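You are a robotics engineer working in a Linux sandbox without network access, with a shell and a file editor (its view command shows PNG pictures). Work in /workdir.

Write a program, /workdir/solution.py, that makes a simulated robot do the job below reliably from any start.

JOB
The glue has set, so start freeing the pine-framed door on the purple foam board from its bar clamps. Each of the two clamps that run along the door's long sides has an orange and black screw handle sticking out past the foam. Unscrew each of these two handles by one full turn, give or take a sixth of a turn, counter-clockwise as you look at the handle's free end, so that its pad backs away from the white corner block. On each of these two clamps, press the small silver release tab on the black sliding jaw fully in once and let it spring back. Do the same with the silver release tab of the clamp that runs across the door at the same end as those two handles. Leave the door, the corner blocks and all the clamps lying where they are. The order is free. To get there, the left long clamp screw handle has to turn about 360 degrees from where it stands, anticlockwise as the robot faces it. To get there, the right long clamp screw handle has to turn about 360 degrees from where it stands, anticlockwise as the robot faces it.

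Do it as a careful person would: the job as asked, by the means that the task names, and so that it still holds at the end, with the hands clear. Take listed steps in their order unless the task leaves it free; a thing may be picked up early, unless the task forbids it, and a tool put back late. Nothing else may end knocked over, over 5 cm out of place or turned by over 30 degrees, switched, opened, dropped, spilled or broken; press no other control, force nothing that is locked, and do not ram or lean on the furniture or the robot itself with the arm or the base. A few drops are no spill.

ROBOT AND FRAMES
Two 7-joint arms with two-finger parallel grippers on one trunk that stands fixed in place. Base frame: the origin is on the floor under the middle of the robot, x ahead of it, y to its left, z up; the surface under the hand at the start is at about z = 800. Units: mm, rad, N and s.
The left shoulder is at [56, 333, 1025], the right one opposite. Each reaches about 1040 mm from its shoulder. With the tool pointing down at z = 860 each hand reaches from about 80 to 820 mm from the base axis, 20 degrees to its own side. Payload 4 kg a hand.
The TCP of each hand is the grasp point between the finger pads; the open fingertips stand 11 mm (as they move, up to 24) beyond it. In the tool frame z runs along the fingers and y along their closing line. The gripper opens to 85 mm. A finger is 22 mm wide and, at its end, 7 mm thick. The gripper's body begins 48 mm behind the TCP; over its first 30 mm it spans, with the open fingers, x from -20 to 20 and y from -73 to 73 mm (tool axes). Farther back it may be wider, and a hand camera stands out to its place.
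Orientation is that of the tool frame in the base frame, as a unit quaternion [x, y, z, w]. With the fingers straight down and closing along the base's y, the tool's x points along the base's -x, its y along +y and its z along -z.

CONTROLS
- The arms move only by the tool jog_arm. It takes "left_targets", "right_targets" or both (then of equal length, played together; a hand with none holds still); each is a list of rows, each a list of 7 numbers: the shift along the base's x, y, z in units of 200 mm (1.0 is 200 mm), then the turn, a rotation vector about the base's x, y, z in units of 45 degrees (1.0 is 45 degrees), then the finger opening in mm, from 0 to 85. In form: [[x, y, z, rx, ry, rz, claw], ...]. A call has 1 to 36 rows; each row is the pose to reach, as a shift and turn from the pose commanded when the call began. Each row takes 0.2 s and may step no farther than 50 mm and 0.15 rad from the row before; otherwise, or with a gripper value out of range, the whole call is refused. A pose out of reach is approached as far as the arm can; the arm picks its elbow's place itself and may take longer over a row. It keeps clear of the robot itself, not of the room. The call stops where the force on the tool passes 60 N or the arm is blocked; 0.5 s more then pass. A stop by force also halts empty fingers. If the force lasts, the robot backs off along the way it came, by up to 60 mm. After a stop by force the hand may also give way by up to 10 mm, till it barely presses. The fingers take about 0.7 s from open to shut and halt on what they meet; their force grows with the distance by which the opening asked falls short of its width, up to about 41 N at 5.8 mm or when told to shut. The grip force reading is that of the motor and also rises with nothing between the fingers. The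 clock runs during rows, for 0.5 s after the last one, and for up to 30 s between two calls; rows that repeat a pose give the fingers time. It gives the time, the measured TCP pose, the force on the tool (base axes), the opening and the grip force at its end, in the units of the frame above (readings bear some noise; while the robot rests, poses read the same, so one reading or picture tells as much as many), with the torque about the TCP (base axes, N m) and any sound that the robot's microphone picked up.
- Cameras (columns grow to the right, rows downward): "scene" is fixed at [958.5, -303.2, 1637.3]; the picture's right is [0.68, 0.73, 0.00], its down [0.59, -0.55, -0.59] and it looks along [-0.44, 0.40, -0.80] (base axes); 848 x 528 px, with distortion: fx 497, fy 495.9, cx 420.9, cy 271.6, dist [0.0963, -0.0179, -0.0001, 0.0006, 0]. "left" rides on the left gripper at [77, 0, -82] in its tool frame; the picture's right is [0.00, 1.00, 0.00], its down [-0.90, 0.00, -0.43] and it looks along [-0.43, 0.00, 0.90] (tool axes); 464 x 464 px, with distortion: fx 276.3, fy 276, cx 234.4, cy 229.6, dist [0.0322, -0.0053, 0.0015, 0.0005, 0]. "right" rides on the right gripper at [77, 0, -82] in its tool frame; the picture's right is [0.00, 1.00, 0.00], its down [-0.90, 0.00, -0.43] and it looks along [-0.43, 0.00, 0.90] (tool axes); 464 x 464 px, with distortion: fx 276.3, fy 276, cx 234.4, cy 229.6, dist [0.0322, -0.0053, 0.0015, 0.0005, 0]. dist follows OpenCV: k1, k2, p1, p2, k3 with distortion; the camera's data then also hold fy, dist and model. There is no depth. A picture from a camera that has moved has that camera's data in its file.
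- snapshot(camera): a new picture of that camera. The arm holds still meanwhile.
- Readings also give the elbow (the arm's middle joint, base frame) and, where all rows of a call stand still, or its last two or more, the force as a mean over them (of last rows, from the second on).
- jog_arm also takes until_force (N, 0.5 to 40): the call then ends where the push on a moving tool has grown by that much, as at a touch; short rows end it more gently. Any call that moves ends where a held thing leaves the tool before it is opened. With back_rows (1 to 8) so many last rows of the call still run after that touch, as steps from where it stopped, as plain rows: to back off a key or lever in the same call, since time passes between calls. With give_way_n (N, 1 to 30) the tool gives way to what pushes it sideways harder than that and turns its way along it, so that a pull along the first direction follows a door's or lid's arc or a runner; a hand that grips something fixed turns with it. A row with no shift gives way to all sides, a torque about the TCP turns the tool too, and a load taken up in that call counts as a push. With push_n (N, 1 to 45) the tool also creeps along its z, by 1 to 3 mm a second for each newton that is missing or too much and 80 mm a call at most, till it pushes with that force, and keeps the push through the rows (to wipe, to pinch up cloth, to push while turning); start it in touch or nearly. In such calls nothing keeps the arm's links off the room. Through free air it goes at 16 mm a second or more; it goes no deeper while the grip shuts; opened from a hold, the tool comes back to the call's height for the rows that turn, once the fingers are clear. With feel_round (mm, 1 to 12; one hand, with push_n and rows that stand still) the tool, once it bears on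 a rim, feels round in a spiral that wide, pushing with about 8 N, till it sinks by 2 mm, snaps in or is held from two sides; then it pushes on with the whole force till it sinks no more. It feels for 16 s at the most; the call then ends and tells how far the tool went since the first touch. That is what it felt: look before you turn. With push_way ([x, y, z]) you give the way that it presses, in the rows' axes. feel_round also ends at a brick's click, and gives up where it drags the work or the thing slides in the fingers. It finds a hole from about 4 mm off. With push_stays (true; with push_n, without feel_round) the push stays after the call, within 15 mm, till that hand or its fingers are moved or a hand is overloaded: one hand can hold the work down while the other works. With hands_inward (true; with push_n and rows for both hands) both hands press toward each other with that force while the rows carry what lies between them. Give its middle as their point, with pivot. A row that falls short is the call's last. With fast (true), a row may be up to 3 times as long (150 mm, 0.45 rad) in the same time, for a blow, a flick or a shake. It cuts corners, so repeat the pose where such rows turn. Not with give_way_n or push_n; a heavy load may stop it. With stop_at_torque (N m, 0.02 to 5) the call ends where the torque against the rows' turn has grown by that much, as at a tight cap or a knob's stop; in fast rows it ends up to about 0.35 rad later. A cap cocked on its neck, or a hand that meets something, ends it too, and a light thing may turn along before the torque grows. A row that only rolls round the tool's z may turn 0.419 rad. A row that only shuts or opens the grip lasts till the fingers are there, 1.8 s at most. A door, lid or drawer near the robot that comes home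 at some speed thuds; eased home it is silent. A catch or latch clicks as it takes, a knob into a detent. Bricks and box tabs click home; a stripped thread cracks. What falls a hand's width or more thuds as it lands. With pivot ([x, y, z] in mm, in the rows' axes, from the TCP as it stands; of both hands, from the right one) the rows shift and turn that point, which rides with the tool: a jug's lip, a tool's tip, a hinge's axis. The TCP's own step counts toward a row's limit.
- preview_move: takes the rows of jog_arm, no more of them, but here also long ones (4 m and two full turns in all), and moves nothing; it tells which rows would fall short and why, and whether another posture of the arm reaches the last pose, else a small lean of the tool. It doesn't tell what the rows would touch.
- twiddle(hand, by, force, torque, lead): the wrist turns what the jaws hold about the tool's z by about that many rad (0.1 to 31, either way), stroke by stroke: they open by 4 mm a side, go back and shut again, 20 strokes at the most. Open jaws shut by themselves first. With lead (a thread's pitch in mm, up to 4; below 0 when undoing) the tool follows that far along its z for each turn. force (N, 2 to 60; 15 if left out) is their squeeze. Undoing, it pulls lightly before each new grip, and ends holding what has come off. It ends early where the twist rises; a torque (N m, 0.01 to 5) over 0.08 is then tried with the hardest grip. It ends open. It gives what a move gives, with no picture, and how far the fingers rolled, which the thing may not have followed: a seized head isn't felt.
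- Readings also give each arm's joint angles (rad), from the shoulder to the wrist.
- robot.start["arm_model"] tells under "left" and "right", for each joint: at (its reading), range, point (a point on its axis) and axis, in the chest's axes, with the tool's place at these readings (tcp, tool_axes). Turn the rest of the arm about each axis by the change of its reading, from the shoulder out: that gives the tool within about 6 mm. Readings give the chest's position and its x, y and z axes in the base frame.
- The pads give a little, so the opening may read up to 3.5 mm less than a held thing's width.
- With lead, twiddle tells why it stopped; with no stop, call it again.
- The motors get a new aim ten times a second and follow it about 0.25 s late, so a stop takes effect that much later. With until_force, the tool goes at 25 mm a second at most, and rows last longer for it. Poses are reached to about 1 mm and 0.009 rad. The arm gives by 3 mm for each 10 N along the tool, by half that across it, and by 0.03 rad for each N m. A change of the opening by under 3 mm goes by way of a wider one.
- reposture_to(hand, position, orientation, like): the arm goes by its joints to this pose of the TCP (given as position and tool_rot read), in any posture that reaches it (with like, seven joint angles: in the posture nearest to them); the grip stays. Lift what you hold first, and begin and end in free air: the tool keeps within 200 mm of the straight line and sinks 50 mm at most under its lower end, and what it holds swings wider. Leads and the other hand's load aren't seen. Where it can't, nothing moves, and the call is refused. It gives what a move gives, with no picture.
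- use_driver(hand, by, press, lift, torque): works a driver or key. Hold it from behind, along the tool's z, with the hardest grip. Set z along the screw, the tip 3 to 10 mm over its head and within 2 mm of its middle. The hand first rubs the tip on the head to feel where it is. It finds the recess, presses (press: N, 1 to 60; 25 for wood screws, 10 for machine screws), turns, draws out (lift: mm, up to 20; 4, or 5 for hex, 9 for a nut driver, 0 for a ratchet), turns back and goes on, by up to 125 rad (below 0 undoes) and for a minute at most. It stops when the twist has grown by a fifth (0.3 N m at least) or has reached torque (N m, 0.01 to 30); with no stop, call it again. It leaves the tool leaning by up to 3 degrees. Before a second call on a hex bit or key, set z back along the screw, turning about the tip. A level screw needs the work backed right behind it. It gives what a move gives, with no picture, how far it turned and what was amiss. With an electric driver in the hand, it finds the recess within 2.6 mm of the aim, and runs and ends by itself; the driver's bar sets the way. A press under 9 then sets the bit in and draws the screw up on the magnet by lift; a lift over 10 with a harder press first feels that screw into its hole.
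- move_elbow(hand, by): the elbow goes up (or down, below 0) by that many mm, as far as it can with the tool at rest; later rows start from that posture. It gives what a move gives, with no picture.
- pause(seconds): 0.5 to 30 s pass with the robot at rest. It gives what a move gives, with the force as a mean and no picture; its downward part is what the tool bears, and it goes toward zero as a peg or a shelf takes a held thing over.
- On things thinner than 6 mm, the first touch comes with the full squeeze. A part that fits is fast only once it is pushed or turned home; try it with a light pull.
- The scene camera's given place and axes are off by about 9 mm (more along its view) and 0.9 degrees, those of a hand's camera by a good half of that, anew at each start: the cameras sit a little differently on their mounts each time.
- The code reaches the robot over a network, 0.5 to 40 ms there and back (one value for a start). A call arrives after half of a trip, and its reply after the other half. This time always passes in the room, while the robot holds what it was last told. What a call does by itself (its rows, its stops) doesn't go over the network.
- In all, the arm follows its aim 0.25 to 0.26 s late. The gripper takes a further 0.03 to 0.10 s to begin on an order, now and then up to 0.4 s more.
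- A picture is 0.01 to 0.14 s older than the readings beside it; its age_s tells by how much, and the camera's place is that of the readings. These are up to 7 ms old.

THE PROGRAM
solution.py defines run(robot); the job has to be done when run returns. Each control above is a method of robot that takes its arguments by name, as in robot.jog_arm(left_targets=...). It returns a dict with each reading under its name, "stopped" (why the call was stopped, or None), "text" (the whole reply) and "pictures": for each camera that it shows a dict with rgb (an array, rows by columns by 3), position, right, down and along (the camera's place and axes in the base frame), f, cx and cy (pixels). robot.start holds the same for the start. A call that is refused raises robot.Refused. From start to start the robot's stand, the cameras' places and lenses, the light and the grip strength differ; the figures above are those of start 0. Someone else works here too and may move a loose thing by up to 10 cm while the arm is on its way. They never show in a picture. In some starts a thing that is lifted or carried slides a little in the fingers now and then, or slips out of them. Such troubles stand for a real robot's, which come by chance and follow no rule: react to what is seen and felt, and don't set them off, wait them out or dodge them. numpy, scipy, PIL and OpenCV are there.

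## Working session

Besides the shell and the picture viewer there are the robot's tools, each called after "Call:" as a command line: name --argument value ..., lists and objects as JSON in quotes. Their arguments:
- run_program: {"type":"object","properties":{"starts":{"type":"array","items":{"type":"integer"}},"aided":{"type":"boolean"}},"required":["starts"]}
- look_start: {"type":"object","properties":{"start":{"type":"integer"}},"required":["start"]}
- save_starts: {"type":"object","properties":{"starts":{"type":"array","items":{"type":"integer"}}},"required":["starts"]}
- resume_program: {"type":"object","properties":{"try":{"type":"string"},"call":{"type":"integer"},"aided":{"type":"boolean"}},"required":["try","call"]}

Start 0 reads:
clock: 0.0
left_position: [380.1, 676.8, 983.0]
left_tool_rot: [0.0, 1.0, 0.0, 0.0]
left_force: [0.2, -0.4, 0.6]
left_moment: [-0.01, 0.01, -0.01]
left_opening: 85.1
left_grip_force: 0.0
left_joint angles: [-0.908, 0.443, -0.119, 1.497, 0.054, 1.204, -2.361]
left_elbow: [165.6, 477.2, 1405.9]
right_position: [528.4, -127.1, 997.1]
right_tool_rot: [0.0, 1.0, 0.0, 0.0]
right_force: [-0.4, -0.3, -0.1]
right_moment: [0.02, 0.0, 0.05]
right_opening: 85.2
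right_grip_force: 0.1
right_joint angles: [0.065, 0.59, -0.606, 1.311, 0.332, 1.34, 2.477]
right_elbow: [290.3, -323.9, 1375.6]
chest position: [-0.1, 0.2, 1024.7]
chest axes: [[1.0, -0.0002, 0.0], [0.0002, 1.0, 0.0], [0.0, 0.0, 1.0]]
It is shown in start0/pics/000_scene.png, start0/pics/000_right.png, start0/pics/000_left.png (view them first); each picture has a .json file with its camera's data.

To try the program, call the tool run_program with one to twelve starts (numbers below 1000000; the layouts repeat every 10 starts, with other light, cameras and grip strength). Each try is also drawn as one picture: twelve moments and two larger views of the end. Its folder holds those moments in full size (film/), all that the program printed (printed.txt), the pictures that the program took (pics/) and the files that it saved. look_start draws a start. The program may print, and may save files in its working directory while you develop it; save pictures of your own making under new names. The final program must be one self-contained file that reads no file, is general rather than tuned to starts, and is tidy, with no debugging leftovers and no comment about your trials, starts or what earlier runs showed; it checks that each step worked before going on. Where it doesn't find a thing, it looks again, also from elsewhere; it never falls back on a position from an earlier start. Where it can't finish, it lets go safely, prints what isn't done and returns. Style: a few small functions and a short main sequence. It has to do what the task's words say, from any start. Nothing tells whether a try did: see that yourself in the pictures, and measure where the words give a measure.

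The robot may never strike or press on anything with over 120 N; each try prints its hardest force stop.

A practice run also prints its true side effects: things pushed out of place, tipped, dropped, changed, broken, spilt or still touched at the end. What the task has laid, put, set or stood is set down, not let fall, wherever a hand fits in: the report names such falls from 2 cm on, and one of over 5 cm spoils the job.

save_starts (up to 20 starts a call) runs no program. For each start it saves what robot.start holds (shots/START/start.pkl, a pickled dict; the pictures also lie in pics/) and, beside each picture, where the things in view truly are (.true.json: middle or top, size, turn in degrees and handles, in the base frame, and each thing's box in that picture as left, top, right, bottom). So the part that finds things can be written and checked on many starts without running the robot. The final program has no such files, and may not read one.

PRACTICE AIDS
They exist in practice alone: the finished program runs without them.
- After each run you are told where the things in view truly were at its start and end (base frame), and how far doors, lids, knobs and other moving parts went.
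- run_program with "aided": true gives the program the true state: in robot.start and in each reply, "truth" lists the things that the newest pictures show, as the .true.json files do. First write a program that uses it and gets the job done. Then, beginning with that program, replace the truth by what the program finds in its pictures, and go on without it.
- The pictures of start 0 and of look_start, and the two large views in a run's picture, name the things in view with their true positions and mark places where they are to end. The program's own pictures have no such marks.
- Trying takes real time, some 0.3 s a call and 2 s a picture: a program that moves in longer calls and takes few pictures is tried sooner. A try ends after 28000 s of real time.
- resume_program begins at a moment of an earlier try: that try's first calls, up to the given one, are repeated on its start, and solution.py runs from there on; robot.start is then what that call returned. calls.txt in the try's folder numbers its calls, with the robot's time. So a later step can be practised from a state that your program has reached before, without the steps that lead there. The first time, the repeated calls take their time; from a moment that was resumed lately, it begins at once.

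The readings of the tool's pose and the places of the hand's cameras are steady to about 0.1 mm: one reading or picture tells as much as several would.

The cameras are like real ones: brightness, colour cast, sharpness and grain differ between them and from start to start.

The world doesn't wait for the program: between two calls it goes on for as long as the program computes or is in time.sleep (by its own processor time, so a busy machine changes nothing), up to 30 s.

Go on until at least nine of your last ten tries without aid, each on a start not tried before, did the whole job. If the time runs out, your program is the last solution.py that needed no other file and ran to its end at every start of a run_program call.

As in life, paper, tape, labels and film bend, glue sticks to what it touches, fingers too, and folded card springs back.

```bash
cd /workdir; ls -laR . | head -50; cat start0/pics/*.json
```

```text
.:
total 16
drwxr-xr-x  4 agent agent 4096 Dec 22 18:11 .
drwxr-xr-x 22 root  root  4096 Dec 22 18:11 ..
drwxr-xr-x  2 agent agent 4096 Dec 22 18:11 pics
drwxr-xr-x  3 agent agent 4096 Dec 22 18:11 start0

./pics:
total 8
drwxr-xr-x 2 agent agent 4096 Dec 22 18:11 .
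drwxr-xr-x 4 agent agent 4096 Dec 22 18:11 ..

./start0:
total 12
drwxr-xr-x 3 agent agent 4096 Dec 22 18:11 .
drwxr-xr-x 4 agent agent 4096 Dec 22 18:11 ..
drwxr-xr-x 2 agent agent 4096 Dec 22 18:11 pics

./start0/pics:
total 1324
drwxr-xr-x 2 agent agent   4096 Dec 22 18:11 .
drwxr-xr-x 3 agent agent   4096 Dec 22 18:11 ..
-rw-r--r-- 1 agent agent    266 Jan  1  1970 000_left.json
-rw-r--r-- 1 agent agent 311217 Jan  1  1970 000_left.png
-rw-r--r-- 1 agent agent    270 Jan  1  1970 000_right.json
-rw-r--r-- 1 agent agent 296018 Jan  1  1970 000_right.png
-rw-r--r-- 1 agent agent    273 Jan  1  1970 000_scene.json
-rw-r--r-- 1 agent agent 724285 Jan  1  1970 000_scene.png
{"position": [302.8, 676.0, 1064.6], "right": [0.0, 1.0, -0.0001], "down": [0.9029, 0.0001, 0.4298], "along": [0.4298, -0.0, -0.9029], "f": 276.3, "cx": 234.4, "cy": 229.6, "fy": 276.0, "dist": [0.0322, -0.0053, 0.0015, 0.0005, 0], "model": "radial", "age_s": 0.121}{"position": [451.3, -127.6, 1079.0], "right": [0.0004, 1.0, 0.0], "down": [0.9026, -0.0004, 0.4305], "along": [0.4305, -0.0001, -0.9026], "f": 276.3, "cx": 234.4, "cy": 229.6, "fy": 276.0, "dist": [0.0322, -0.0053, 0.0015, 0.0005, 0], "model": "radial", "age_s": 0.118}{"position": [958.5, -303.2, 1637.3], "right": [0.6791, 0.7341, 0.0], "down": [0.5906, -0.5463, -0.594], "along": [-0.436, 0.4033, -0.8045], "f": 497.0, "cx": 420.9, "cy": 271.6, "fy": 495.9, "dist": [0.0963, -0.0179, -0.0001, 0.0006, 0], "model": "radial", "age_s": 0.115}
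```

View /workdir/start0/pics/000_scene.png

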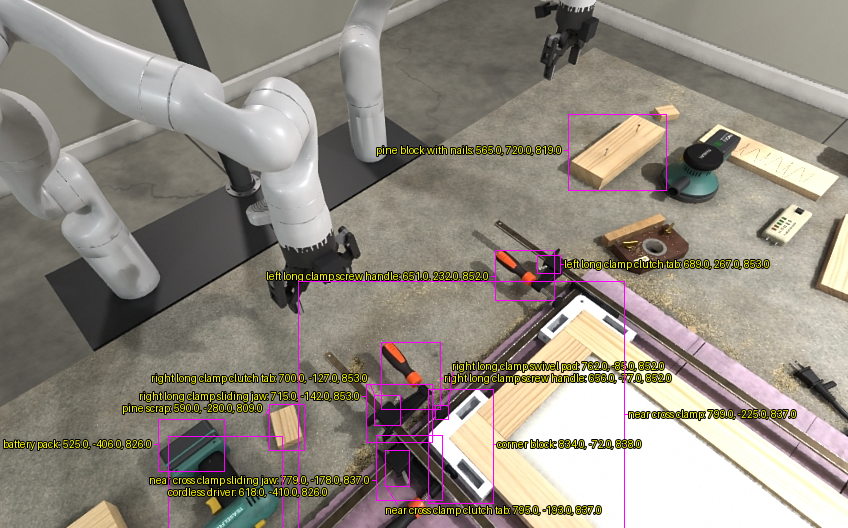

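View /workdir/start0/pics/000_right.png

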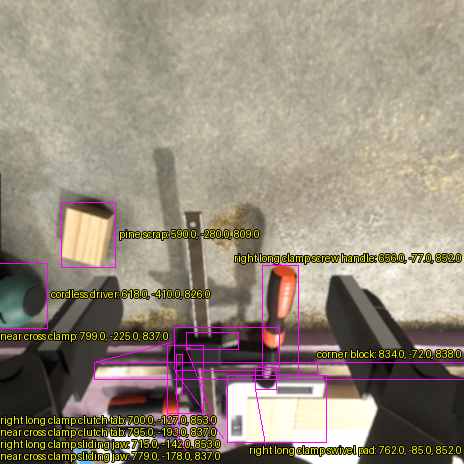

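View /workdir/start0/pics/000_left.png

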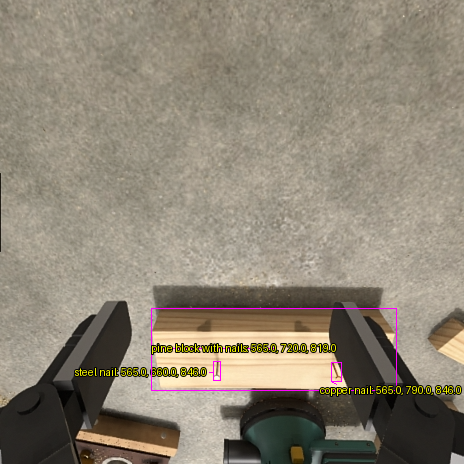

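Call:
save_starts --starts '[0,1,2,3,4,5,6,7,8,9,10,11,12,13,14,15,16,17,18,19]'

```text
shots/0: start.pkl, pics/000_scene.true.json, pics/000_right.true.json, pics/000_left.true.json
shots/1: start.pkl, pics/000_scene.true.json, pics/000_right.true.json, pics/000_left.true.json
shots/2: start.pkl, pics/000_scene.true.json, pics/000_right.true.json, pics/000_left.true.json
shots/3: start.pkl, pics/000_scene.true.json, pics/000_right.true.json, pics/000_left.true.json
shots/4: start.pkl, pics/000_scene.true.json, pics/000_right.true.json, pics/000_left.true.json
shots/5: start.pkl, pics/000_scene.true.json, pics/000_right.true.json, pics/000_left.true.json
shots/6: start.pkl, pics/000_scene.true.json, pics/000_right.true.json, pics/000_left.true.json
shots/7: start.pkl, pics/000_scene.true.json, pics/000_right.true.json, pics/000_left.true.json
shots/8: start.pkl, pics/000_scene.true.json, pics/000_right.true.json, pics/000_left.true.json
shots/9: start.pkl, pics/000_scene.true.json, pics/000_right.true.json, pics/000_left.true.json
shots/10: start.pkl, pics/000_scene.true.json, pics/000_right.true.json, pics/000_left.true.json
shots/11: start.pkl, pics/000_scene.true.json, pics/000_right.true.json, pics/000_left.true.json
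shots/12: start.pkl, pics/000_scene.true.json, pics/000_right.true.json, pics/000_left.true.json
shots/13: start.pkl, pics/000_scene.true.json, pics/000_right.true.json, pics/000_left.true.json
shots/14: start.pkl, pics/000_scene.true.json, pics/000_right.true.json, pics/000_left.true.json
shots/15: start.pkl, pics/000_scene.true.json, pics/000_right.true.json, pics/000_left.true.json
shots/16: start.pkl, pics/000_scene.true.json, pics/000_right.true.json, pics/000_left.true.json
shots/17: start.pkl, pics/000_scene.true.json, pics/000_right.true.json, pics/000_left.true.json
shots/18: start.pkl, pics/000_scene.true.json, pics/000_right.true.json, pics/000_left.true.json
shots/19: start.pkl, pics/000_scene.true.json, pics/000_right.true.json, pics/000_left.true.json
```

```bash
cd /workdir; ls -R shots | head -40; nproc; free -g; python3 -V; python3 -c "import cv2, scipy, numpy; print(cv2.__version__, scipy.__version__, numpy.__version__)"; pip list 2>/dev/null
```

```text
shots:
0
1
10
11
12
13
14
15
16
17
18
19
2
3
4
5
6
7
8
9

shots/0:
pics
start.pkl

shots/0/pics:
000_left.json
000_left.png
000_left.true.json
000_right.json
000_right.png
000_right.true.json
000_scene.json
000_scene.png
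000_scene.true.json

shots/1:
pics
start.pkl
2
               total        used        free      shared  buff/cache   available
Mem:               3           0           3           0           0           3
Swap:              0           0           0
Python 3.13.15
4.12.0 1.16.1 2.3.5
```

```bash
cd /workdir; cat shots/0/pics/000_scene.true.json; echo; python3 -c "
import pickle
d=pickle.load(open('shots/0/start.pkl','rb'))
for k,v in d.items():
    if k=='pictures':
        for c,p in v.items(): print(c,{a:(b if a!='rgb' else b.shape) for a,b in p.items()})
    else: print(k,':',v)
"
```

```text
{"time_s": 0.0, "things": [{"name": "left long clamp screw handle", "centre": [651.0, 232.0, 852.0], "handles": [[632.0, 233.0, 852.0]], "moves": "turns", "axis": [1.0, -0.06, 0.0], "pivot": [642.0, 233.0, 852.0], "now": 0.0, "shut_open": [-3888.0, 216.0], "box": [495, 250, 554, 300]}, {"name": "right long clamp screw handle", "centre": [656.0, -77.0, 852.0], "handles": [[636.0, -76.0, 852.0]], "moves": "turns", "axis": [1.0, -0.07, 0.0], "pivot": [646.0, -77.0, 852.0], "now": -0.0, "shut_open": [-3024.0, 1080.0], "box": [381, 342, 440, 409]}, {"name": "left long clamp clutch tab", "centre": [689.0, 267.0, 853.0], "moves": "turns", "axis": [0.0, 0.0, 1.0], "pivot": [692.0, 309.0, 853.0], "now": -0.0, "shut_open": [0.0, 9.0], "box": [537, 255, 560, 273]}, {"name": "right long clamp clutch tab", "centre": [700.0, -127.0, 853.0], "moves": "turns", "axis": [0.0, 0.0, -1.0], "pivot": [703.0, -169.0, 853.0], "now": -0.0, "shut_open": [0.0, 9.0], "box": [374, 395, 400, 425]}, {"name": "near cross clamp clutch tab", "centre": [795.0, -193.0, 837.0], "moves": "turns", "axis": [0.0, 0.0, 1.0], "pivot": [753.0, -190.0, 837.0], "now": -0.0, "shut_open": [0.0, 9.0], "box": [385, 450, 409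, 486]}, {"name": "steel nail", "centre": [565.0, 660.0, 846.0], "moves": "slides", "axis": [0.0, 0.0, -1.0], "now": 0.0, "shut_open": [-12.0, 20.0]}, {"name": "right long clamp sliding jaw", "centre": [715.0, -142.0, 853.0], "handles": [[713.0, -157.0, 865.0]], "moves": "slides", "axis": [-1.0, -0.02, 0.0], "now": 871.4, "shut_open": [68.0, 1000.0], "box": [366, 384, 432, 442]}, {"name": "pine scrap", "centre": [590.0, -280.0, 809.0], "size": [60.0, 40.0, 19.0], "yaw": -20.0, "tilt": 0, "foot_top_z": [800.0, 819.0], "box": [269, 404, 304, 450]}, {"name": "pine block with nails", "centre": [565.0, 720.0, 819.0], "size": [260.0, 89.0, 38.0], "yaw": -90.0, "tilt": 0, "foot_top_z": [800.0, 838.0], "box": [568, 114, 666, 190]}, {"name": "copper nail", "centre": [565.0, 790.0, 846.0], "moves": "slides", "axis": [0.0, 0.0, -1.0], "now": 0.0, "shut_open": [-12.0, 20.0]}, {"name": "right long clamp swivel pad", "centre": [762.0, -85.0, 852.0], "moves": "slides", "axis": [1.0, -0.07, 0.0], "now": -0.0, "shut_open": [-21.0, 8.0], "box": [435, 405, 448, 419]}, {"name": "near cross clamp sliding jaw", "centre": [779.0, -178.0, 837.0], "handles": [[765.0, -180.0, 850.0]], "moves": "slides", "axis": [0.0, -1.0, 0.0], "now": 458.2, "shut_open": [68.0, 1000.0], "box": [376, 435, 442, 500]}, {"name": "near cross clamp", "centre": [799.0, -225.0, 837.0], "size": [1070.0, 107.0, 25.0], "yaw": -90.0, "tilt": 0, "foot_top_z": [825.0, 850.0], "box": [298, 281, 624, 548]}, {"name": "battery pack", "centre": [525.0, -406.0, 826.0], "size": [78.0, 52.0, 40.0], "yaw": -90.0, "tilt": 90, "foot_top_z": [800.0, 852.0], "box": [158, 419, 224, 471]}, {"name": "corner block", "centre": [834.0, -72.0, 838.0], "size": [120.0, 120.0, 26.0], "yaw": 0.0, "tilt": 0, "foot_top_z": [825.0, 851.0], "box": [428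, 389, 493, 503]}, {"name": "cordless driver", "centre": [618.0, -410.0, 826.0], "size": [124.0, 52.0, 146.0], "yaw": -90.0, "tilt": 90, "foot_top_z": [800.0, 852.0], "box": [168, 436, 282, 549]}]}
stopped : None
text : clock: 0.0
left_position: [380.1, 676.8, 983.0]
left_tool_rot: [0.0, 1.0, 0.0, 0.0]
left_force: [0.2, -0.4, 0.6]
left_moment: [-0.01, 0.01, -0.01]
left_opening: 85.1
left_grip_force: 0.0
left_joint angles: [-0.908, 0.443, -0.119, 1.497, 0.054, 1.204, -2.361]
left_elbow: [165.6, 477.2, 1405.9]
right_position: [528.4, -127.1, 997.1]
right_tool_rot: [0.0, 1.0, 0.0, 0.0]
right_force: [-0.4, -0.3, -0.1]
right_moment: [0.02, 0.0, 0.05]
right_opening: 85.2
right_grip_force: 0.1
right_joint angles: [0.065, 0.59, -0.606, 1.311, 0.332, 1.34, 2.477]
right_elbow: [290.3, -323.9, 1375.6]
chest position: [-0.1, 0.2, 1024.7]
chest axes: [[1.0, -0.0002, 0.0], [0.0002, 1.0, 0.0], [0.0, 0.0, 1.0]]
clock : 0.0
left_position : [380.1, 676.8, 983.0]
left_tool_rot : [0.0, 1.0, 0.0, 0.0]
left_force : [0.2, -0.4, 0.6]
left_moment : [-0.01, 0.01, -0.01]
left_opening : 85.1
left_grip_force : 0.0
left_joint angles : [-0.908, 0.443, -0.119, 1.497, 0.054, 1.204, -2.361]
left_elbow : [165.6, 477.2, 1405.9]
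right_position : [528.4, -127.1, 997.1]
right_tool_rot : [0.0, 1.0, 0.0, 0.0]
right_force : [-0.4, -0.3, -0.1]
right_moment : [0.02, 0.0, 0.05]
right_opening : 85.2
right_grip_force : 0.1
right_joint angles : [0.065, 0.59, -0.606, 1.311, 0.332, 1.34, 2.477]
right_elbow : [290.3, -323.9, 1375.6]
chest position : [-0.1, 0.2, 1024.7]
chest axes : [[1.0, -0.0002, 0.0], [0.0002, 1.0, 0.0], [0.0, 0.0, 1.0]]
scene {'position': array([ 958.5, -303.2, 1637.3]), 'right': array([0.6791, 0.7341, 0.    ]), 'down': array([ 0.5906, -0.5463, -0.594 ]), 'along': array([-0.436 ,  0.4033, -0.8045]), 'f': 497.0, 'cx': 420.9, 'cy': 271.6, 'fy': 495.9, 'dist': array([ 0.0963, -0.0179, -0.0001,  0.0006,  0.    ]), 'model': 'radial', 'age_s': 0.115, 'rgb': (528, 848, 3)}
right {'position': array([ 451.3, -127.6, 1079. ]), 'right': array([4.e-04, 1.e+00, 0.e+00]), 'down': array([ 9.026e-01, -4.000e-04,  4.305e-01]), 'along': array([ 4.305e-01, -1.000e-04, -9.026e-01]), 'f': 276.3, 'cx': 234.4, 'cy': 229.6, 'fy': 276.0, 'dist': array([ 0.0322, -0.0053,  0.0015,  0.0005,  0.    ]), 'model': 'radial', 'age_s': 0.118, 'rgb': (464, 464, 3)}
left {'position': array([ 302.8,  676. , 1064.6]), 'right': array([ 0.e+00,  1.e+00, -1.e-04]), 'down': array([9.029e-01, 1.000e-04, 4.298e-01]), 'along': array([ 0.4298, -0.    , -0.9029]), 'f': 276.3, 'cx': 234.4, 'cy': 229.6, 'fy': 276.0, 'dist': array([ 0.0322, -0.0053,  0.0015,  0.0005,  0.    ]), 'model': 'radial', 'age_s': 0.121, 'rgb': (464, 464, 3)}
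arm_model : {'left': {'at': [-0.90757, 0.44401, -0.11938, 1.49714, 0.0548, 1.20375, -2.36161], 'range': [[-3.05433, 3.05433], [-2.19911, 2.19911], [-3.05433, 3.05433], [0.03491, 2.53073], [-3.05433, 3.05433], [-2.04204, 2.04204], [-3.05433, 3.05433]], 'point': [[60.0, 330.0, -128.4], [55.8, 333.3, 0.0], [106.4, 408.5, 190.0], [166.6, 475.2, 380.3], [309.4, 607.6, 305.8], [379.8, 677.0, 267.8], [379.9, 676.9, 100.3]], 'axis': [[0.0, 0.0, -1.0], [-0.7881, 0.6156, 0.0], [0.2645, 0.3385, 0.903], [-0.7163, 0.696, -0.0511], [0.6635, 0.6565, -0.359], [-0.7033, 0.7109, 0.0], [-0.0001, -0.0001, -1.0]], 'slides': [False, False, False, False, False, False, False], 'tcp': [379.9, 676.9, -41.7], 'tool_axes': [[-1.0, 0.0, 0.0001], [0.0, 1.0, -0.0001], [-0.0001, -0.0001, -1.0]]}, 'right': {'at': [0.0651, 0.59027, -0.60563, 1.31022, 0.33144, 1.34041, 2.47575], 'range': [[-3.05433, 3.05433], [-2.19911, 2.19911], [-3.05433, 3.05433], [0.03491, 2.53073], [-3.05433, 3.05433], [-2.04204, 2.04204], [-3.05433, 3.05433]], 'point': [[60.0, -330.0, -128.4], [60.4, -335.4, 0.0], [177.6, -334.1, 174.8], [291.1, -321.4, 351.6], [447.4, -191.1, 306.1], [528.4, -127.3, 281.9], [528.3, -127.2, 114.5]], 'axis': [[0.0, 0.0, 1.0], [-0.0651, 0.9979, 0.0], [-0.5554, -0.0362, -0.8308], [-0.5254, 0.7897, 0.3168], [-0.7659, -0.6011, 0.2281], [-0.6174, 0.7866, -0.0001], [-0.0002, 0.0, 1.0]], 'slides': [False, False, False, False, False, False, False], 'tcp': [528.4, -127.2, -27.6], 'tool_axes': [[-1.0, 0.0003, -0.0002], [0.0003, 1.0, 0.0], [0.0002, 0.0, -1.0]]}}
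```

```bash
cd /workdir; mkdir -p v; python3 -c "
from PIL import Image
for n,ids in (('a',range(0,4)),('b',range(4,8)),('c',range(8,12))):
    W=Image.new('RGB',(848*2,528*2))
    for k,i in enumerate(ids):
        W.paste(Image.open(f'shots/{i}/pics/000_scene.png'),((k%2)*848,(k//2)*528))
    W.save(f'v/scenes_{n}.png')
"
```

```text
(no output)
```

View /workdir/v/scenes_a.png

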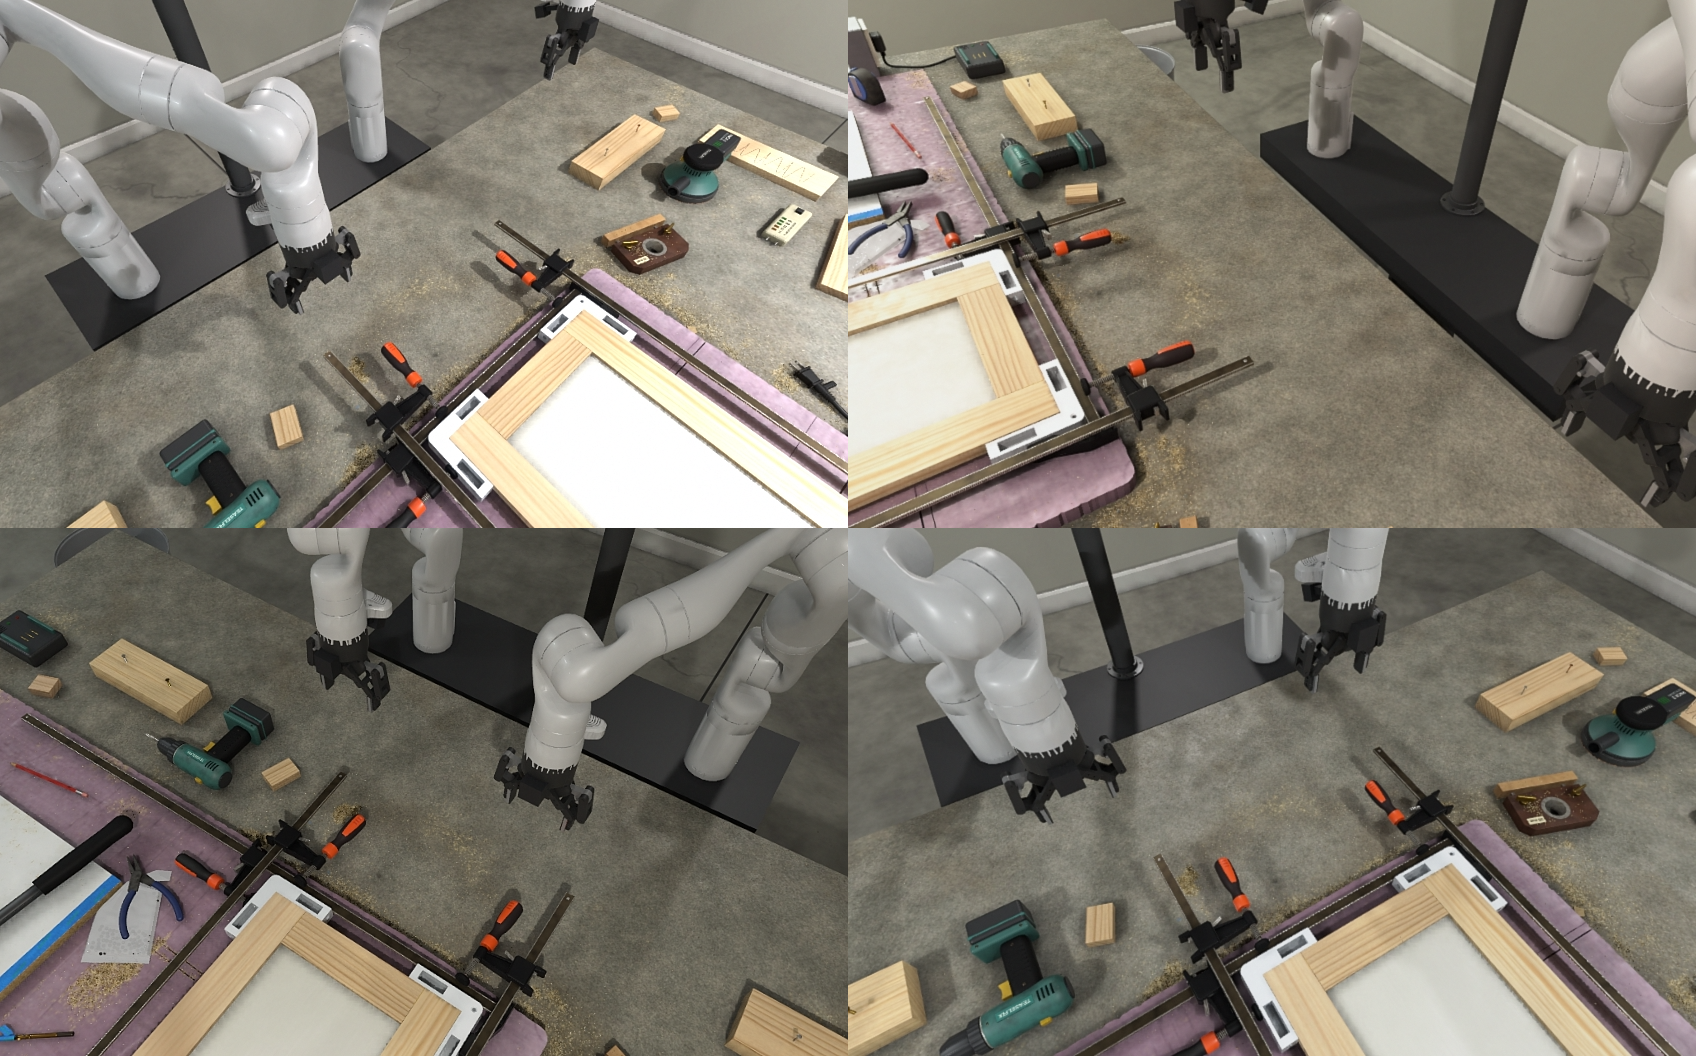

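View /workdir/v/scenes_b.png

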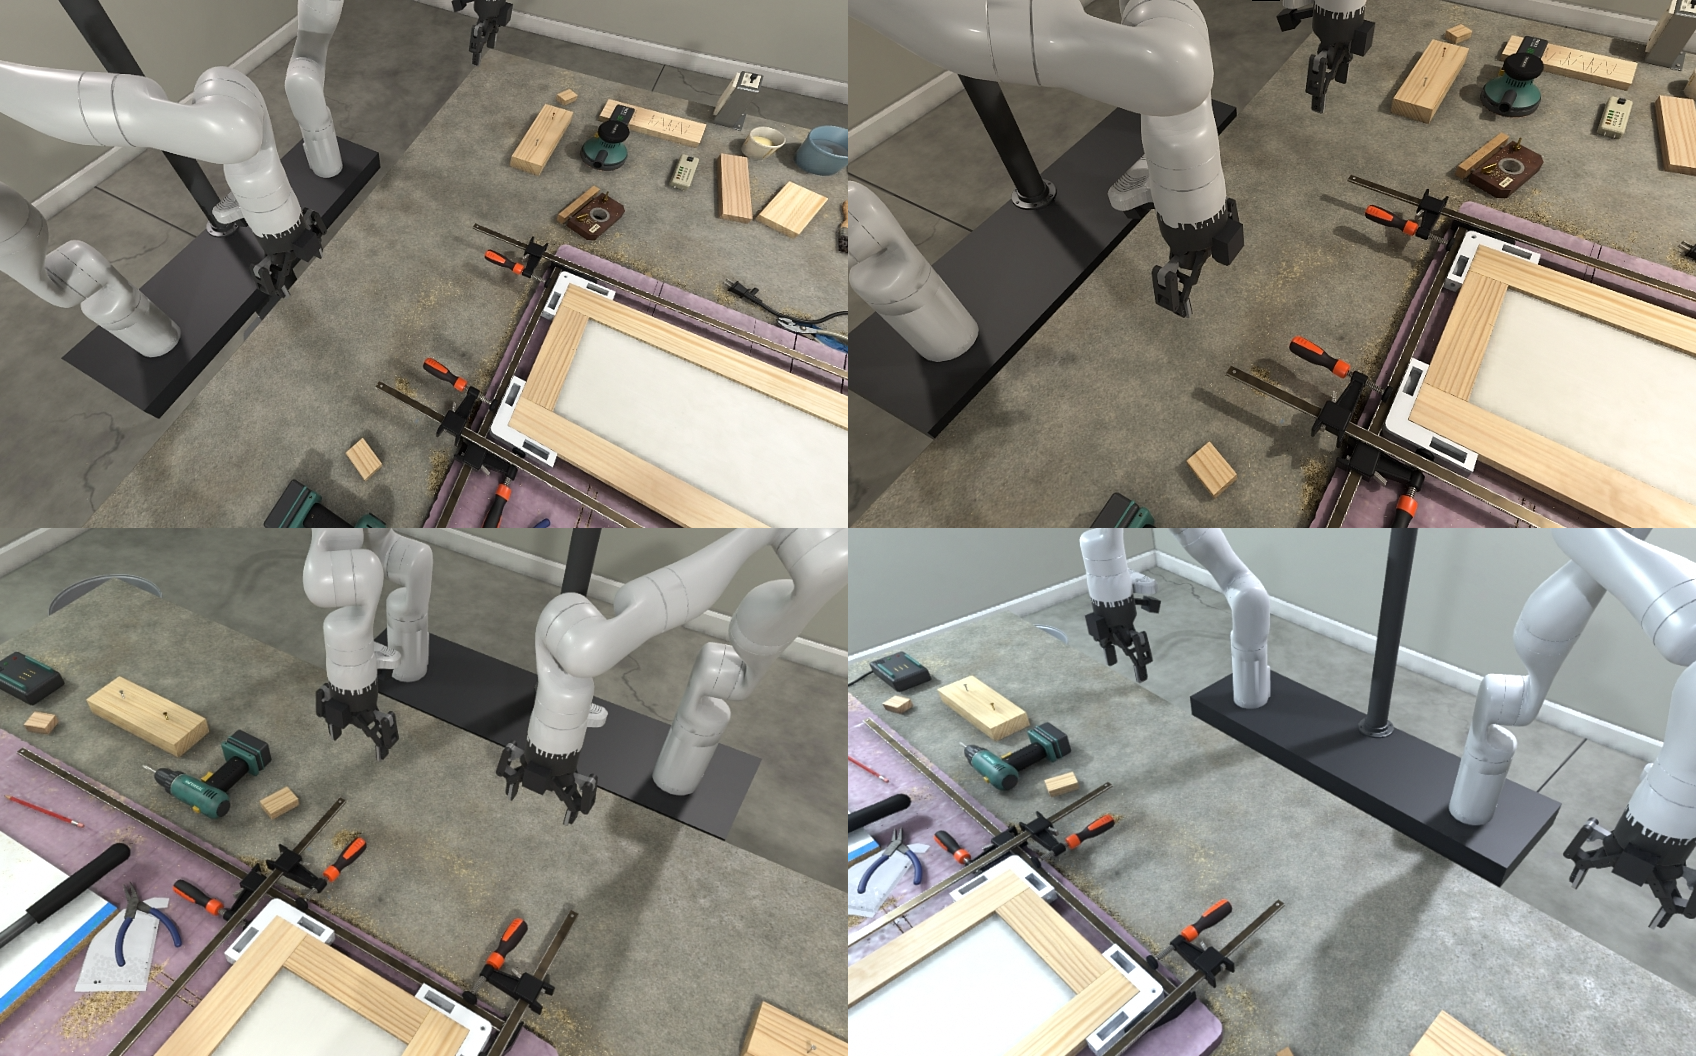

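```bash
cd /workdir; python3 -c "
import json,pickle
for i in range(20):
    T={}
    for c in ('scene','left','right'):
        for t in json.load(open(f'shots/{i}/pics/000_{c}.true.json'))['things']: T[t['name']]=t
    d=pickle.load(open(f'shots/{i}/start.pkl','rb'))
    print('==',i,d['left_position'],d['left_tool_rot'],d['right_position'],d['right_tool_rot'],d['pictures']['scene']['position'], d['chest position'])
    for n,t in T.items():
        if 'clamp' in n and ('handle' in n or 'tab' in n):
            print('  ',n,t['centre'],t.get('axis'),t.get('pivot'),t.get('now'),t.get('shut_open'))
" | head -150
```

```text
== 0 [380.1, 676.8, 983.0] [0.0, 1.0, 0.0, 0.0] [528.4, -127.1, 997.1] [0.0, 1.0, 0.0, 0.0] [ 958.5 -303.2 1637.3] [-0.1, 0.2, 1024.7]
   left long clamp screw handle [651.0, 232.0, 852.0] [1.0, -0.06, 0.0] [642.0, 233.0, 852.0] 0.0 [-3888.0, 216.0]
   right long clamp screw handle [656.0, -77.0, 852.0] [1.0, -0.07, 0.0] [646.0, -77.0, 852.0] -0.0 [-3024.0, 1080.0]
   left long clamp clutch tab [689.0, 267.0, 853.0] [0.0, 0.0, 1.0] [692.0, 309.0, 853.0] -0.0 [0.0, 9.0]
   right long clamp clutch tab [700.0, -127.0, 853.0] [0.0, 0.0, -1.0] [703.0, -169.0, 853.0] -0.0 [0.0, 9.0]
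   near cross clamp clutch tab [795.0, -193.0, 837.0] [0.0, 0.0, 1.0] [753.0, -190.0, 837.0] -0.0 [0.0, 9.0]
== 1 [408.3, 651.3, 994.1] [0.0, 1.0, 0.0, 0.0] [436.1, -145.2, 1086.4] [0.0, 1.0, 0.0, 0.0] [ 924.2  851.5 1610.8] [-0.2, 0.1, 1024.9]
   left long clamp screw handle [701.0, 182.0, 852.0] [1.0, -0.06, 0.0] [692.0, 183.0, 852.0] 0.0 [-3888.0, 216.0]
   right long clamp screw handle [706.0, -127.0, 852.0] [1.0, -0.07, 0.0] [696.0, -127.0, 852.0] -0.0 [-3024.0, 1080.0]
   left long clamp clutch tab [739.0, 217.0, 853.0] [0.0, 0.0, 1.0] [742.0, 259.0, 853.0] -0.0 [0.0, 9.0]
   right long clamp clutch tab [750.0, -177.0, 853.0] [0.0, 0.0, -1.0] [753.0, -219.0, 853.0] -0.0 [0.0, 9.0]
   near cross clamp clutch tab [845.0, -243.0, 837.0] [0.0, 0.0, 1.0] [804.0, -240.0, 837.0] -0.0 [0.0, 9.0]
== 2 [520.4, 155.9, 1003.2] [0.0, 1.0, 0.0, 0.0] [502.0, -208.5, 1027.3] [0.001, 1.0, 0.0, 0.001] [1119.5  338.6 1912.4] [-0.1, 0.1, 1024.8]
   left long clamp screw handle [651.0, 182.0, 852.0] [1.0, -0.06, 0.0] [642.0, 183.0, 852.0] 0.0 [-3888.0, 216.0]
   right long clamp screw handle [656.0, -127.0, 852.0] [1.0, -0.07, 0.0] [646.0, -127.0, 852.0] -0.0 [-3024.0, 1080.0]
   left long clamp clutch tab [689.0, 217.0, 853.0] [0.0, 0.0, 1.0] [692.0, 259.0, 853.0] -0.0 [0.0, 9.0]
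   right long clamp clutch tab [700.0, -177.0, 853.0] [0.0, 0.0, -1.0] [703.0, -219.0, 853.0] -0.0 [0.0, 9.0]
   near cross clamp clutch tab [795.0, -243.0, 837.0] [0.0, 0.0, 1.0] [753.0, -240.0, 837.0] -0.0 [0.0, 9.0]
== 3 [504.2, 202.3, 1048.2] [0.0, 1.0, 0.0, 0.0] [493.0, -228.4, 991.7] [0.0, 1.0, 0.0, 0.0] [ 994.4 -219.1 1578.9] [0.1, 0.0, 1024.8]
   left long clamp screw handle [651.0, 232.0, 852.0] [1.0, -0.06, 0.0] [642.0, 233.0, 852.0] 0.0 [-3888.0, 216.0]
   right long clamp screw handle [656.0, -77.0, 852.0] [1.0, -0.07, 0.0] [646.0, -77.0, 852.0] -0.0 [-3024.0, 1080.0]
   left long clamp clutch tab [689.0, 267.0, 853.0] [0.0, 0.0, 1.0] [692.0, 309.0, 853.0] -0.0 [0.0, 9.0]
   right long clamp clutch tab [700.0, -127.0, 853.0] [0.0, 0.0, -1.0] [703.0, -169.0, 853.0] -0.0 [0.0, 9.0]
   near cross clamp clutch tab [795.0, -193.0, 837.0] [0.0, 0.0, 1.0] [753.0, -190.0, 837.0] -0.0 [0.0, 9.0]
== 4 [407.7, 651.1, 1032.1] [0.0, 1.0, 0.0, 0.0] [431.8, -157.7, 1069.9] [0.0, 1.0, 0.0, 0.0] [ 819.1 -410.5 1686.9] [0.0, 0.1, 1024.8]
   left long clamp screw handle [701.0, 182.0, 852.0] [1.0, -0.06, 0.0] [692.0, 183.0, 852.0] 0.0 [-3888.0, 216.0]
   right long clamp screw handle [706.0, -127.0, 852.0] [1.0, -0.07, 0.0] [696.0, -127.0, 852.0] -0.0 [-3024.0, 1080.0]
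   left long clamp clutch tab [739.0, 217.0, 853.0] [0.0, 0.0, 1.0] [742.0, 259.0, 853.0] -0.0 [0.0, 9.0]
   right long clamp clutch tab [750.0, -177.0, 853.0] [0.0, 0.0, -1.0] [753.0, -219.0, 853.0] -0.0 [0.0, 9.0]
   near cross clamp clutch tab [845.0, -243.0, 837.0] [0.0, 0.0, 1.0] [804.0, -240.0, 837.0] -0.0 [0.0, 9.0]
== 5 [485.8, 243.4, 1027.0] [0.0, 1.0, 0.0, 0.0] [509.4, -189.6, 1022.2] [0.0, 1.0, 0.0, 0.0] [ 775.  -507.8 1566.9] [0.1, 0.1, 1024.9]
   left long clamp screw handle [651.0, 182.0, 852.0] [1.0, -0.06, 0.0] [642.0, 183.0, 852.0] 0.0 [-3888.0, 216.0]
   right long clamp screw handle [656.0, -127.0, 852.0] [1.0, -0.07, 0.0] [646.0, -127.0, 852.0] -0.0 [-3024.0, 1080.0]
   left long clamp clutch tab [689.0, 217.0, 853.0] [0.0, 0.0, 1.0] [692.0, 259.0, 853.0] -0.0 [0.0, 9.0]
   right long clamp clutch tab [700.0, -177.0, 853.0] [0.0, 0.0, -1.0] [703.0, -219.0, 853.0] -0.0 [0.0, 9.0]
   near cross clamp clutch tab [795.0, -243.0, 837.0] [0.0, 0.0, 1.0] [753.0, -240.0, 837.0] -0.0 [0.0, 9.0]
== 6 [507.1, 195.6, 1027.3] [0.0, 1.0, 0.0, 0.0] [528.3, -127.0, 1002.0] [0.0, 1.0, 0.001, 0.0] [1188.1  398.9 1850.1] [-0.1, -0.1, 1024.7]
   left long clamp screw handle [651.0, 232.0, 852.0] [1.0, -0.06, 0.0] [642.0, 233.0, 852.0] 0.0 [-3888.0, 216.0]
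   right long clamp screw handle [656.0, -77.0, 852.0] [1.0, -0.07, 0.0] [646.0, -77.0, 852.0] -0.0 [-3024.0, 1080.0]
   left long clamp clutch tab [689.0, 267.0, 853.0] [0.0, 0.0, 1.0] [692.0, 309.0, 853.0] -0.0 [0.0, 9.0]
   right long clamp clutch tab [700.0, -127.0, 853.0] [0.0, 0.0, -1.0] [703.0, -169.0, 853.0] -0.0 [0.0, 9.0]
   near cross clamp clutch tab [795.0, -193.0, 837.0] [0.0, 0.0, 1.0] [753.0, -190.0, 837.0] -0.0 [0.0, 9.0]
== 7 [408.0, 651.0, 1037.3] [0.0, 1.0, 0.0, 0.0] [481.4, -252.5, 1053.2] [0.001, 1.0, 0.0, 0.0] [1070.5  660.5 1667.6] [0.1, 0.1, 1024.6]
   left long clamp screw handle [701.0, 182.0, 852.0] [1.0, -0.06, 0.0] [692.0, 183.0, 852.0] 0.0 [-3888.0, 216.0]
   right long clamp screw handle [706.0, -127.0, 852.0] [1.0, -0.07, 0.0] [696.0, -127.0, 852.0] -0.0 [-3024.0, 1080.0]
   left long clamp clutch tab [739.0, 217.0, 853.0] [0.0, 0.0, 1.0] [742.0, 259.0, 853.0] -0.0 [0.0, 9.0]
   right long clamp clutch tab [750.0, -177.0, 853.0] [0.0, 0.0, -1.0] [753.0, -219.0, 853.0] -0.0 [0.0, 9.0]
   near cross clamp clutch tab [845.0, -243.0, 837.0] [0.0, 0.0, 1.0] [803.0, -240.0, 837.0] -0.0 [0.0, 9.0]
== 8 [408.2, 650.8, 1008.1] [0.0, 1.0, 0.0, 0.0] [432.1, -156.9, 1089.1] [0.0, 1.0, 0.0, 0.0] [1082.5  604.2 1664.1] [0.2, 0.2, 1024.7]
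   left long clamp screw handle [651.0, 182.0, 852.0] [1.0, -0.06, 0.0] [642.0, 183.0, 852.0] 0.0 [-3888.0, 216.0]
   right long clamp screw handle [656.0, -127.0, 852.0] [1.0, -0.07, 0.0] [646.0, -127.0, 852.0] -0.0 [-3024.0, 1080.0]
   left long clamp clutch tab [689.0, 217.0, 853.0] [0.0, 0.0, 1.0] [692.0, 259.0, 853.0] -0.0 [0.0, 9.0]
   right long clamp clutch tab [700.0, -177.0, 853.0] [0.0, 0.0, -1.0] [703.0, -219.0, 853.0] -0.0 [0.0, 9.0]
   near cross clamp clutch tab [795.0, -243.0, 837.0] [0.0, 0.0, 1.0] [754.0, -240.0, 837.0] -0.0 [0.0, 9.0]
== 9 [543.2, 313.7, 986.8] [-0.001, 1.0, 0.0, 0.0] [525.9, -134.2, 1004.9] [0.0, 1.0, -0.001, 0.0] [1222.   185.2 1395.8] [-0.1, 0.0, 1024.7]
   left long clamp screw handle [651.0, 232.0, 852.0] [1.0, -0.06, 0.0] [642.0, 233.0, 852.0] 0.0 [-3888.0, 216.0]
   right long clamp screw handle [656.0, -77.0, 852.0] [1.0, -0.07, 0.0] [646.0, -77.0, 852.0] -0.0 [-3024.0, 1080.0]
   left long clamp clutch tab [689.0, 267.0, 853.0] [0.0, 0.0, 1.0] [692.0, 309.0, 853.0] -0.0 [0.0, 9.0]
   right long clamp clutch tab [700.0, -127.0, 853.0] [0.0, 0.0, -1.0] [703.0, -169.0, 853.0] -0.0 [0.0, 9.0]
   near cross clamp clutch tab [795.0, -193.0, 837.0] [0.0, 0.0, 1.0] [753.0, -190.0, 837.0] -0.0 [0.0, 9.0]
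== 10 [381.4, 677.5, 1008.5] [0.0, 1.0, 0.0, 0.0] [445.5, -113.4, 1040.1] [0.0, 1.0, 0.001, 0.0] [ 852.5 -398.  1613.6] [-0.1, -0.0, 1024.8]
   left long clamp screw handle [651.0, 232.0, 852.0] [1.0, -0.06, 0.0] [642.0, 233.0, 852.0] 0.0 [-3888.0, 216.0]
   right long clamp screw handle [656.0, -77.0, 852.0] [1.0, -0.07, 0.0] [646.0, -77.0, 852.0] -0.0 [-3024.0, 1080.0]
   left long clamp clutch tab [689.0, 267.0, 853.0] [0.0, 0.0, 1.0] [692.0, 309.0, 853.0] -0.0 [0.0, 9.0]
   right long clamp clutch tab [700.0, -127.0, 853.0] [0.0, 0.0, -1.0] [703.0, -169.0, 853.0] -0.0 [0.0, 9.0]
   near cross clamp clutch tab [795.0, -193.0, 837.0] [0.0, 0.0, 1.0] [753.0, -190.0, 837.0] -0.0 [0.0, 9.0]
== 11 [315.6, 567.1, 1063.6] [0.0, 1.0, 0.0, 0.0] [516.3, -169.2, 1024.5] [0.0, 1.0, 0.0, 0.0] [ 986.6 -550.7 1427.5] [0.0, -0.1, 1024.9]
   left long clamp screw handle [701.0, 182.0, 852.0] [1.0, -0.06, 0.0] [692.0, 183.0, 852.0] 0.0 [-3888.0, 216.0]
   right long clamp screw handle [706.0, -127.0, 852.0] [1.0, -0.07, 0.0] [696.0, -127.0, 852.0] -0.0 [-3024.0, 1080.0]
   left long clamp clutch tab [739.0, 217.0, 853.0] [0.0, 0.0, 1.0] [742.0, 259.0, 853.0] -0.0 [0.0, 9.0]
   right long clamp clutch tab [750.0, -177.0, 853.0] [0.0, 0.0, -1.0] [753.0, -219.0, 853.0] -0.0 [0.0, 9.0]
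   near cross clamp clutch tab [845.0, -243.0, 837.0] [0.0, 0.0, 1.0] [803.0, -240.0, 837.0] -0.0 [0.0, 9.0]
== 12 [315.8, 566.7, 1079.1] [0.0, 1.0, 0.0, 0.0] [493.4, -228.2, 1016.3] [0.001, 1.0, 0.0, 0.001] [ 946.   679.9 1633.5] [0.1, -0.0, 1024.9]
   left long clamp screw handle [651.0, 182.0, 852.0] [1.0, -0.06, 0.0] [642.0, 183.0, 852.0] 0.0 [-3888.0, 216.0]
   right long clamp screw handle [656.0, -127.0, 852.0] [1.0, -0.07, 0.0] [646.0, -127.0, 852.0] -0.0 [-3024.0, 1080.0]
   left long clamp clutch tab [689.0, 217.0, 853.0] [0.0, 0.0, 1.0] [692.0, 259.0, 853.0] -0.0 [0.0, 9.0]
   right long clamp clutch tab [700.0, -177.0, 853.0] [0.0, 0.0, -1.0] [703.0, -219.0, 853.0] -0.0 [0.0, 9.0]
   near cross clamp clutch tab [795.0, -243.0, 837.0] [0.0, 0.0, 1.0] [753.0, -240.0, 837.0] -0.0 [0.0, 9.0]
== 13 [522.4, 311.9, 1014.2] [0.0, 1.0, -0.001, 0.001] [522.9, -148.1, 983.2] [0.0, 1.0, 0.0, 0.0] [1204.6   81.9 1439.7] [0.1, -0.1, 1024.8]
   left long clamp screw handle [651.0, 232.0, 852.0] [1.0, -0.06, 0.0] [642.0, 233.0, 852.0] 0.0 [-3888.0, 216.0]
   right long clamp screw handle [656.0, -77.0, 852.0] [1.0, -0.07, 0.0] [646.0, -77.0, 852.0] -0.0 [-3024.0, 1080.0]
   left long clamp clutch tab [689.0, 267.0, 853.0] [0.0, 0.0, 1.0] [692.0, 309.0, 853.0] -0.0 [0.0, 9.0]
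   right long clamp clutch tab [700.0, -127.0, 853.0] [0.0, 0.0, -1.0] [703.0, -169.0, 853.0] -0.0 [0.0, 9.0]
   near cross clamp clutch tab [795.0, -193.0, 837.0] [0.0, 0.0, 1.0] [754.0, -190.0, 837.0] -0.0 [0.0, 9.0]
== 14 [408.0, 651.3, 989.4] [0.0, 1.0, 0.0, 0.0] [496.5, -221.5, 1020.7] [0.001, 1.0, 0.0, 0.001] [ 985.2  730.4 1681.9] [0.1, 0.0, 1024.9]
   left long clamp screw handle [701.0, 182.0, 852.0] [1.0, -0.06, 0.0] [692.0, 183.0, 852.0] 0.0 [-3888.0, 216.0]
   right long clamp screw handle [706.0, -127.0, 852.0] [1.0, -0.07, 0.0] [696.0, -127.0, 852.0] -0.0 [-3024.0, 1080.0]
   left long clamp clutch tab [739.0, 217.0, 853.0] [0.0, 0.0, 1.0] [742.0, 259.0, 853.0] -0.0 [0.0, 9.0]
   right long clamp clutch tab [750.0, -177.0, 853.0] [0.0, 0.0, -1.0] [753.0, -219.0, 853.0] -0.0 [0.0, 9.0]
   near cross clamp clutch tab [845.0, -243.0, 837.0] [0.0, 0.0, 1.0] [803.0, -240.0, 837.0] -0.0 [0.0, 9.0]
== 15 [407.9, 650.6, 1003.8] [0.0, 1.0, 0.0, 0.0] [412.9, -202.3, 1083.0] [0.0, 1.0, 0.0, 0.0] [ 971.2  636.1 1722.3] [0.2, -0.1, 1024.9]
   left long clamp screw handle [651.0, 182.0, 852.0] [1.0, -0.06, 0.0] [642.0, 183.0, 852.0] 0.0 [-3888.0, 216.0]
   right long clamp screw handle [656.0, -127.0, 852.0] [1.0, -0.07, 0.0] [646.0, -127.0, 852.0] -0.0 [-3024.0, 1080.0]
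   left long clamp clutch tab [689.0, 217.0, 853.0] [0.0, 0.0, 1.0] [692.0, 259.0, 853.0] -0.0 [0.0, 9.0]
   right long clamp clutch tab [700.0, -177.0, 853.0] [0.0, 0.0, -1.0] [703.0, -219.0, 853.0] -0.0 [0.0, 9.0]
   near cross clamp clutch tab [795.0, -243.0, 837.0] [0.0, 0.0, 1.0] [753.0, -240.0, 837.0] -0.0 [0.0, 9.0]
== 16 [492.3, 229.8, 1068.1] [0.0, 1.0, 0.0, 0.0] [430.6, -161.4, 1079.3] [0.0, 1.0, 0.0, 0.0] [ 699.8  559.7 1558.8] [-0.0, -0.0, 1024.5]
   left long clamp screw handle [651.0, 232.0, 852.0] [1.0, -0.06, 0.0] [642.0, 233.0, 852.0] 0.0 [-3888.0, 216.0]
   right long clamp screw handle [656.0, -77.0, 852.0] [1.0, -0.07, 0.0] [646.0, -77.0, 852.0] -0.0 [-3024.0, 1080.0]
   left long clamp clutch tab [689.0, 267.0, 853.0] [0.0, 0.0, 1.0] [692.0, 309.0, 853.0] -0.0 [0.0, 9.0]
   right long clamp clutch tab [700.0, -127.0, 853.0] [0.0, 0.0, -1.0] [703.0, -169.0, 853.0] -0.0 [0.0, 9.0]
   near cross clamp clutch tab [795.0, -193.0, 837.0] [0.0, 0.0, 1.0] [754.0, -190.0, 837.0] -0.0 [0.0, 9.0]
== 17 [408.2, 650.9, 987.3] [0.0, 1.0, 0.001, 0.0] [551.6, -298.0, 986.7] [0.0, 1.0, 0.0, 0.0] [1101.9 -184.6 1678.2] [0.0, -0.1, 1024.9]
   left long clamp screw handle [701.0, 182.0, 852.0] [1.0, -0.06, 0.0] [692.0, 183.0, 852.0] 0.0 [-3888.0, 216.0]
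   right long clamp screw handle [706.0, -127.0, 852.0] [1.0, -0.07, 0.0] [696.0, -127.0, 852.0] -0.0 [-3024.0, 1080.0]
   left long clamp clutch tab [739.0, 217.0, 853.0] [0.0, 0.0, 1.0] [742.0, 259.0, 853.0] -0.0 [0.0, 9.0]
   right long clamp clutch tab [750.0, -177.0, 853.0] [0.0, 0.0, -1.0] [753.0, -219.0, 853.0] -0.0 [0.0, 9.0]
   near cross clamp clutch tab [845.0, -243.0, 837.0] [0.0, 0.0, 1.0] [804.0, -240.0, 837.0] -0.0 [0.0, 9.0]
== 18 [497.2, 218.9, 1063.7] [0.0, 1.0, 0.0, 0.0] [501.8, -208.9, 996.5] [0.001, 1.0, 0.0, 0.001] [ 871.3  859.9 1666.5] [-0.0, -0.1, 1024.8]
   left long clamp screw handle [651.0, 182.0, 852.0] [1.0, -0.06, 0.0] [642.0, 183.0, 852.0] 0.0 [-3888.0, 216.0]
   right long clamp screw handle [656.0, -127.0, 852.0] [1.0, -0.07, 0.0] [646.0, -127.0, 852.0] -0.0 [-3024.0, 1080.0]
   left long clamp clutch tab [689.0, 217.0, 853.0] [0.0, 0.0, 1.0] [692.0, 259.0, 853.0] -0.0 [0.0, 9.0]
   right long clamp clutch tab [700.0, -177.0, 853.0] [0.0, 0.0, -1.0] [703.0, -219.0, 853.0] -0.0 [0.0, 9.0]
   near cross clamp clutch tab [795.0, -243.0, 837.0] [0.0, 0.0, 1.0] [753.0, -240.0, 837.0] -0.0 [0.0, 9.0]
== 19 [296.6, 586.2, 1061.1] [0.0, 1.0, 0.0, 0.0] [522.7, -147.7, 1002.1] [0.0, 1.0, 0.002, 0.0] [1117.1  219.7 1680.1] [-0.1, -0.1, 1024.8]
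   left long clamp screw handle [651.0, 232.0, 852.0] [1.0, -0.06, 0.0] [642.0, 233.0, 852.0] 0.0 [-3888.0, 216.0]
   right long clamp screw handle [656.0, -77.0, 852.0] [1.0, -0.07, 0.0] [646.0, -77.0, 852.0] -0.0 [-3024.0, 1080.0]
   left long clamp clutch tab [689.0, 267.0, 853.0] [0.0, 0.0, 1.0] [692.0, 309.0, 853.0] -0.0 [0.0, 9.0]
   right long clamp clutch tab [700.0, -127.0, 853.0] [0.0, 0.0, -1.0] [703.0, -169.0, 853.0] -0.0 [0.0, 9.0]
   near cross clamp clutch tab [795.0, -193.0, 837.0] [0.0, 0.0, 1.0] [753.0, -190.0, 837.0] -0.0 [0.0, 9.0]
```

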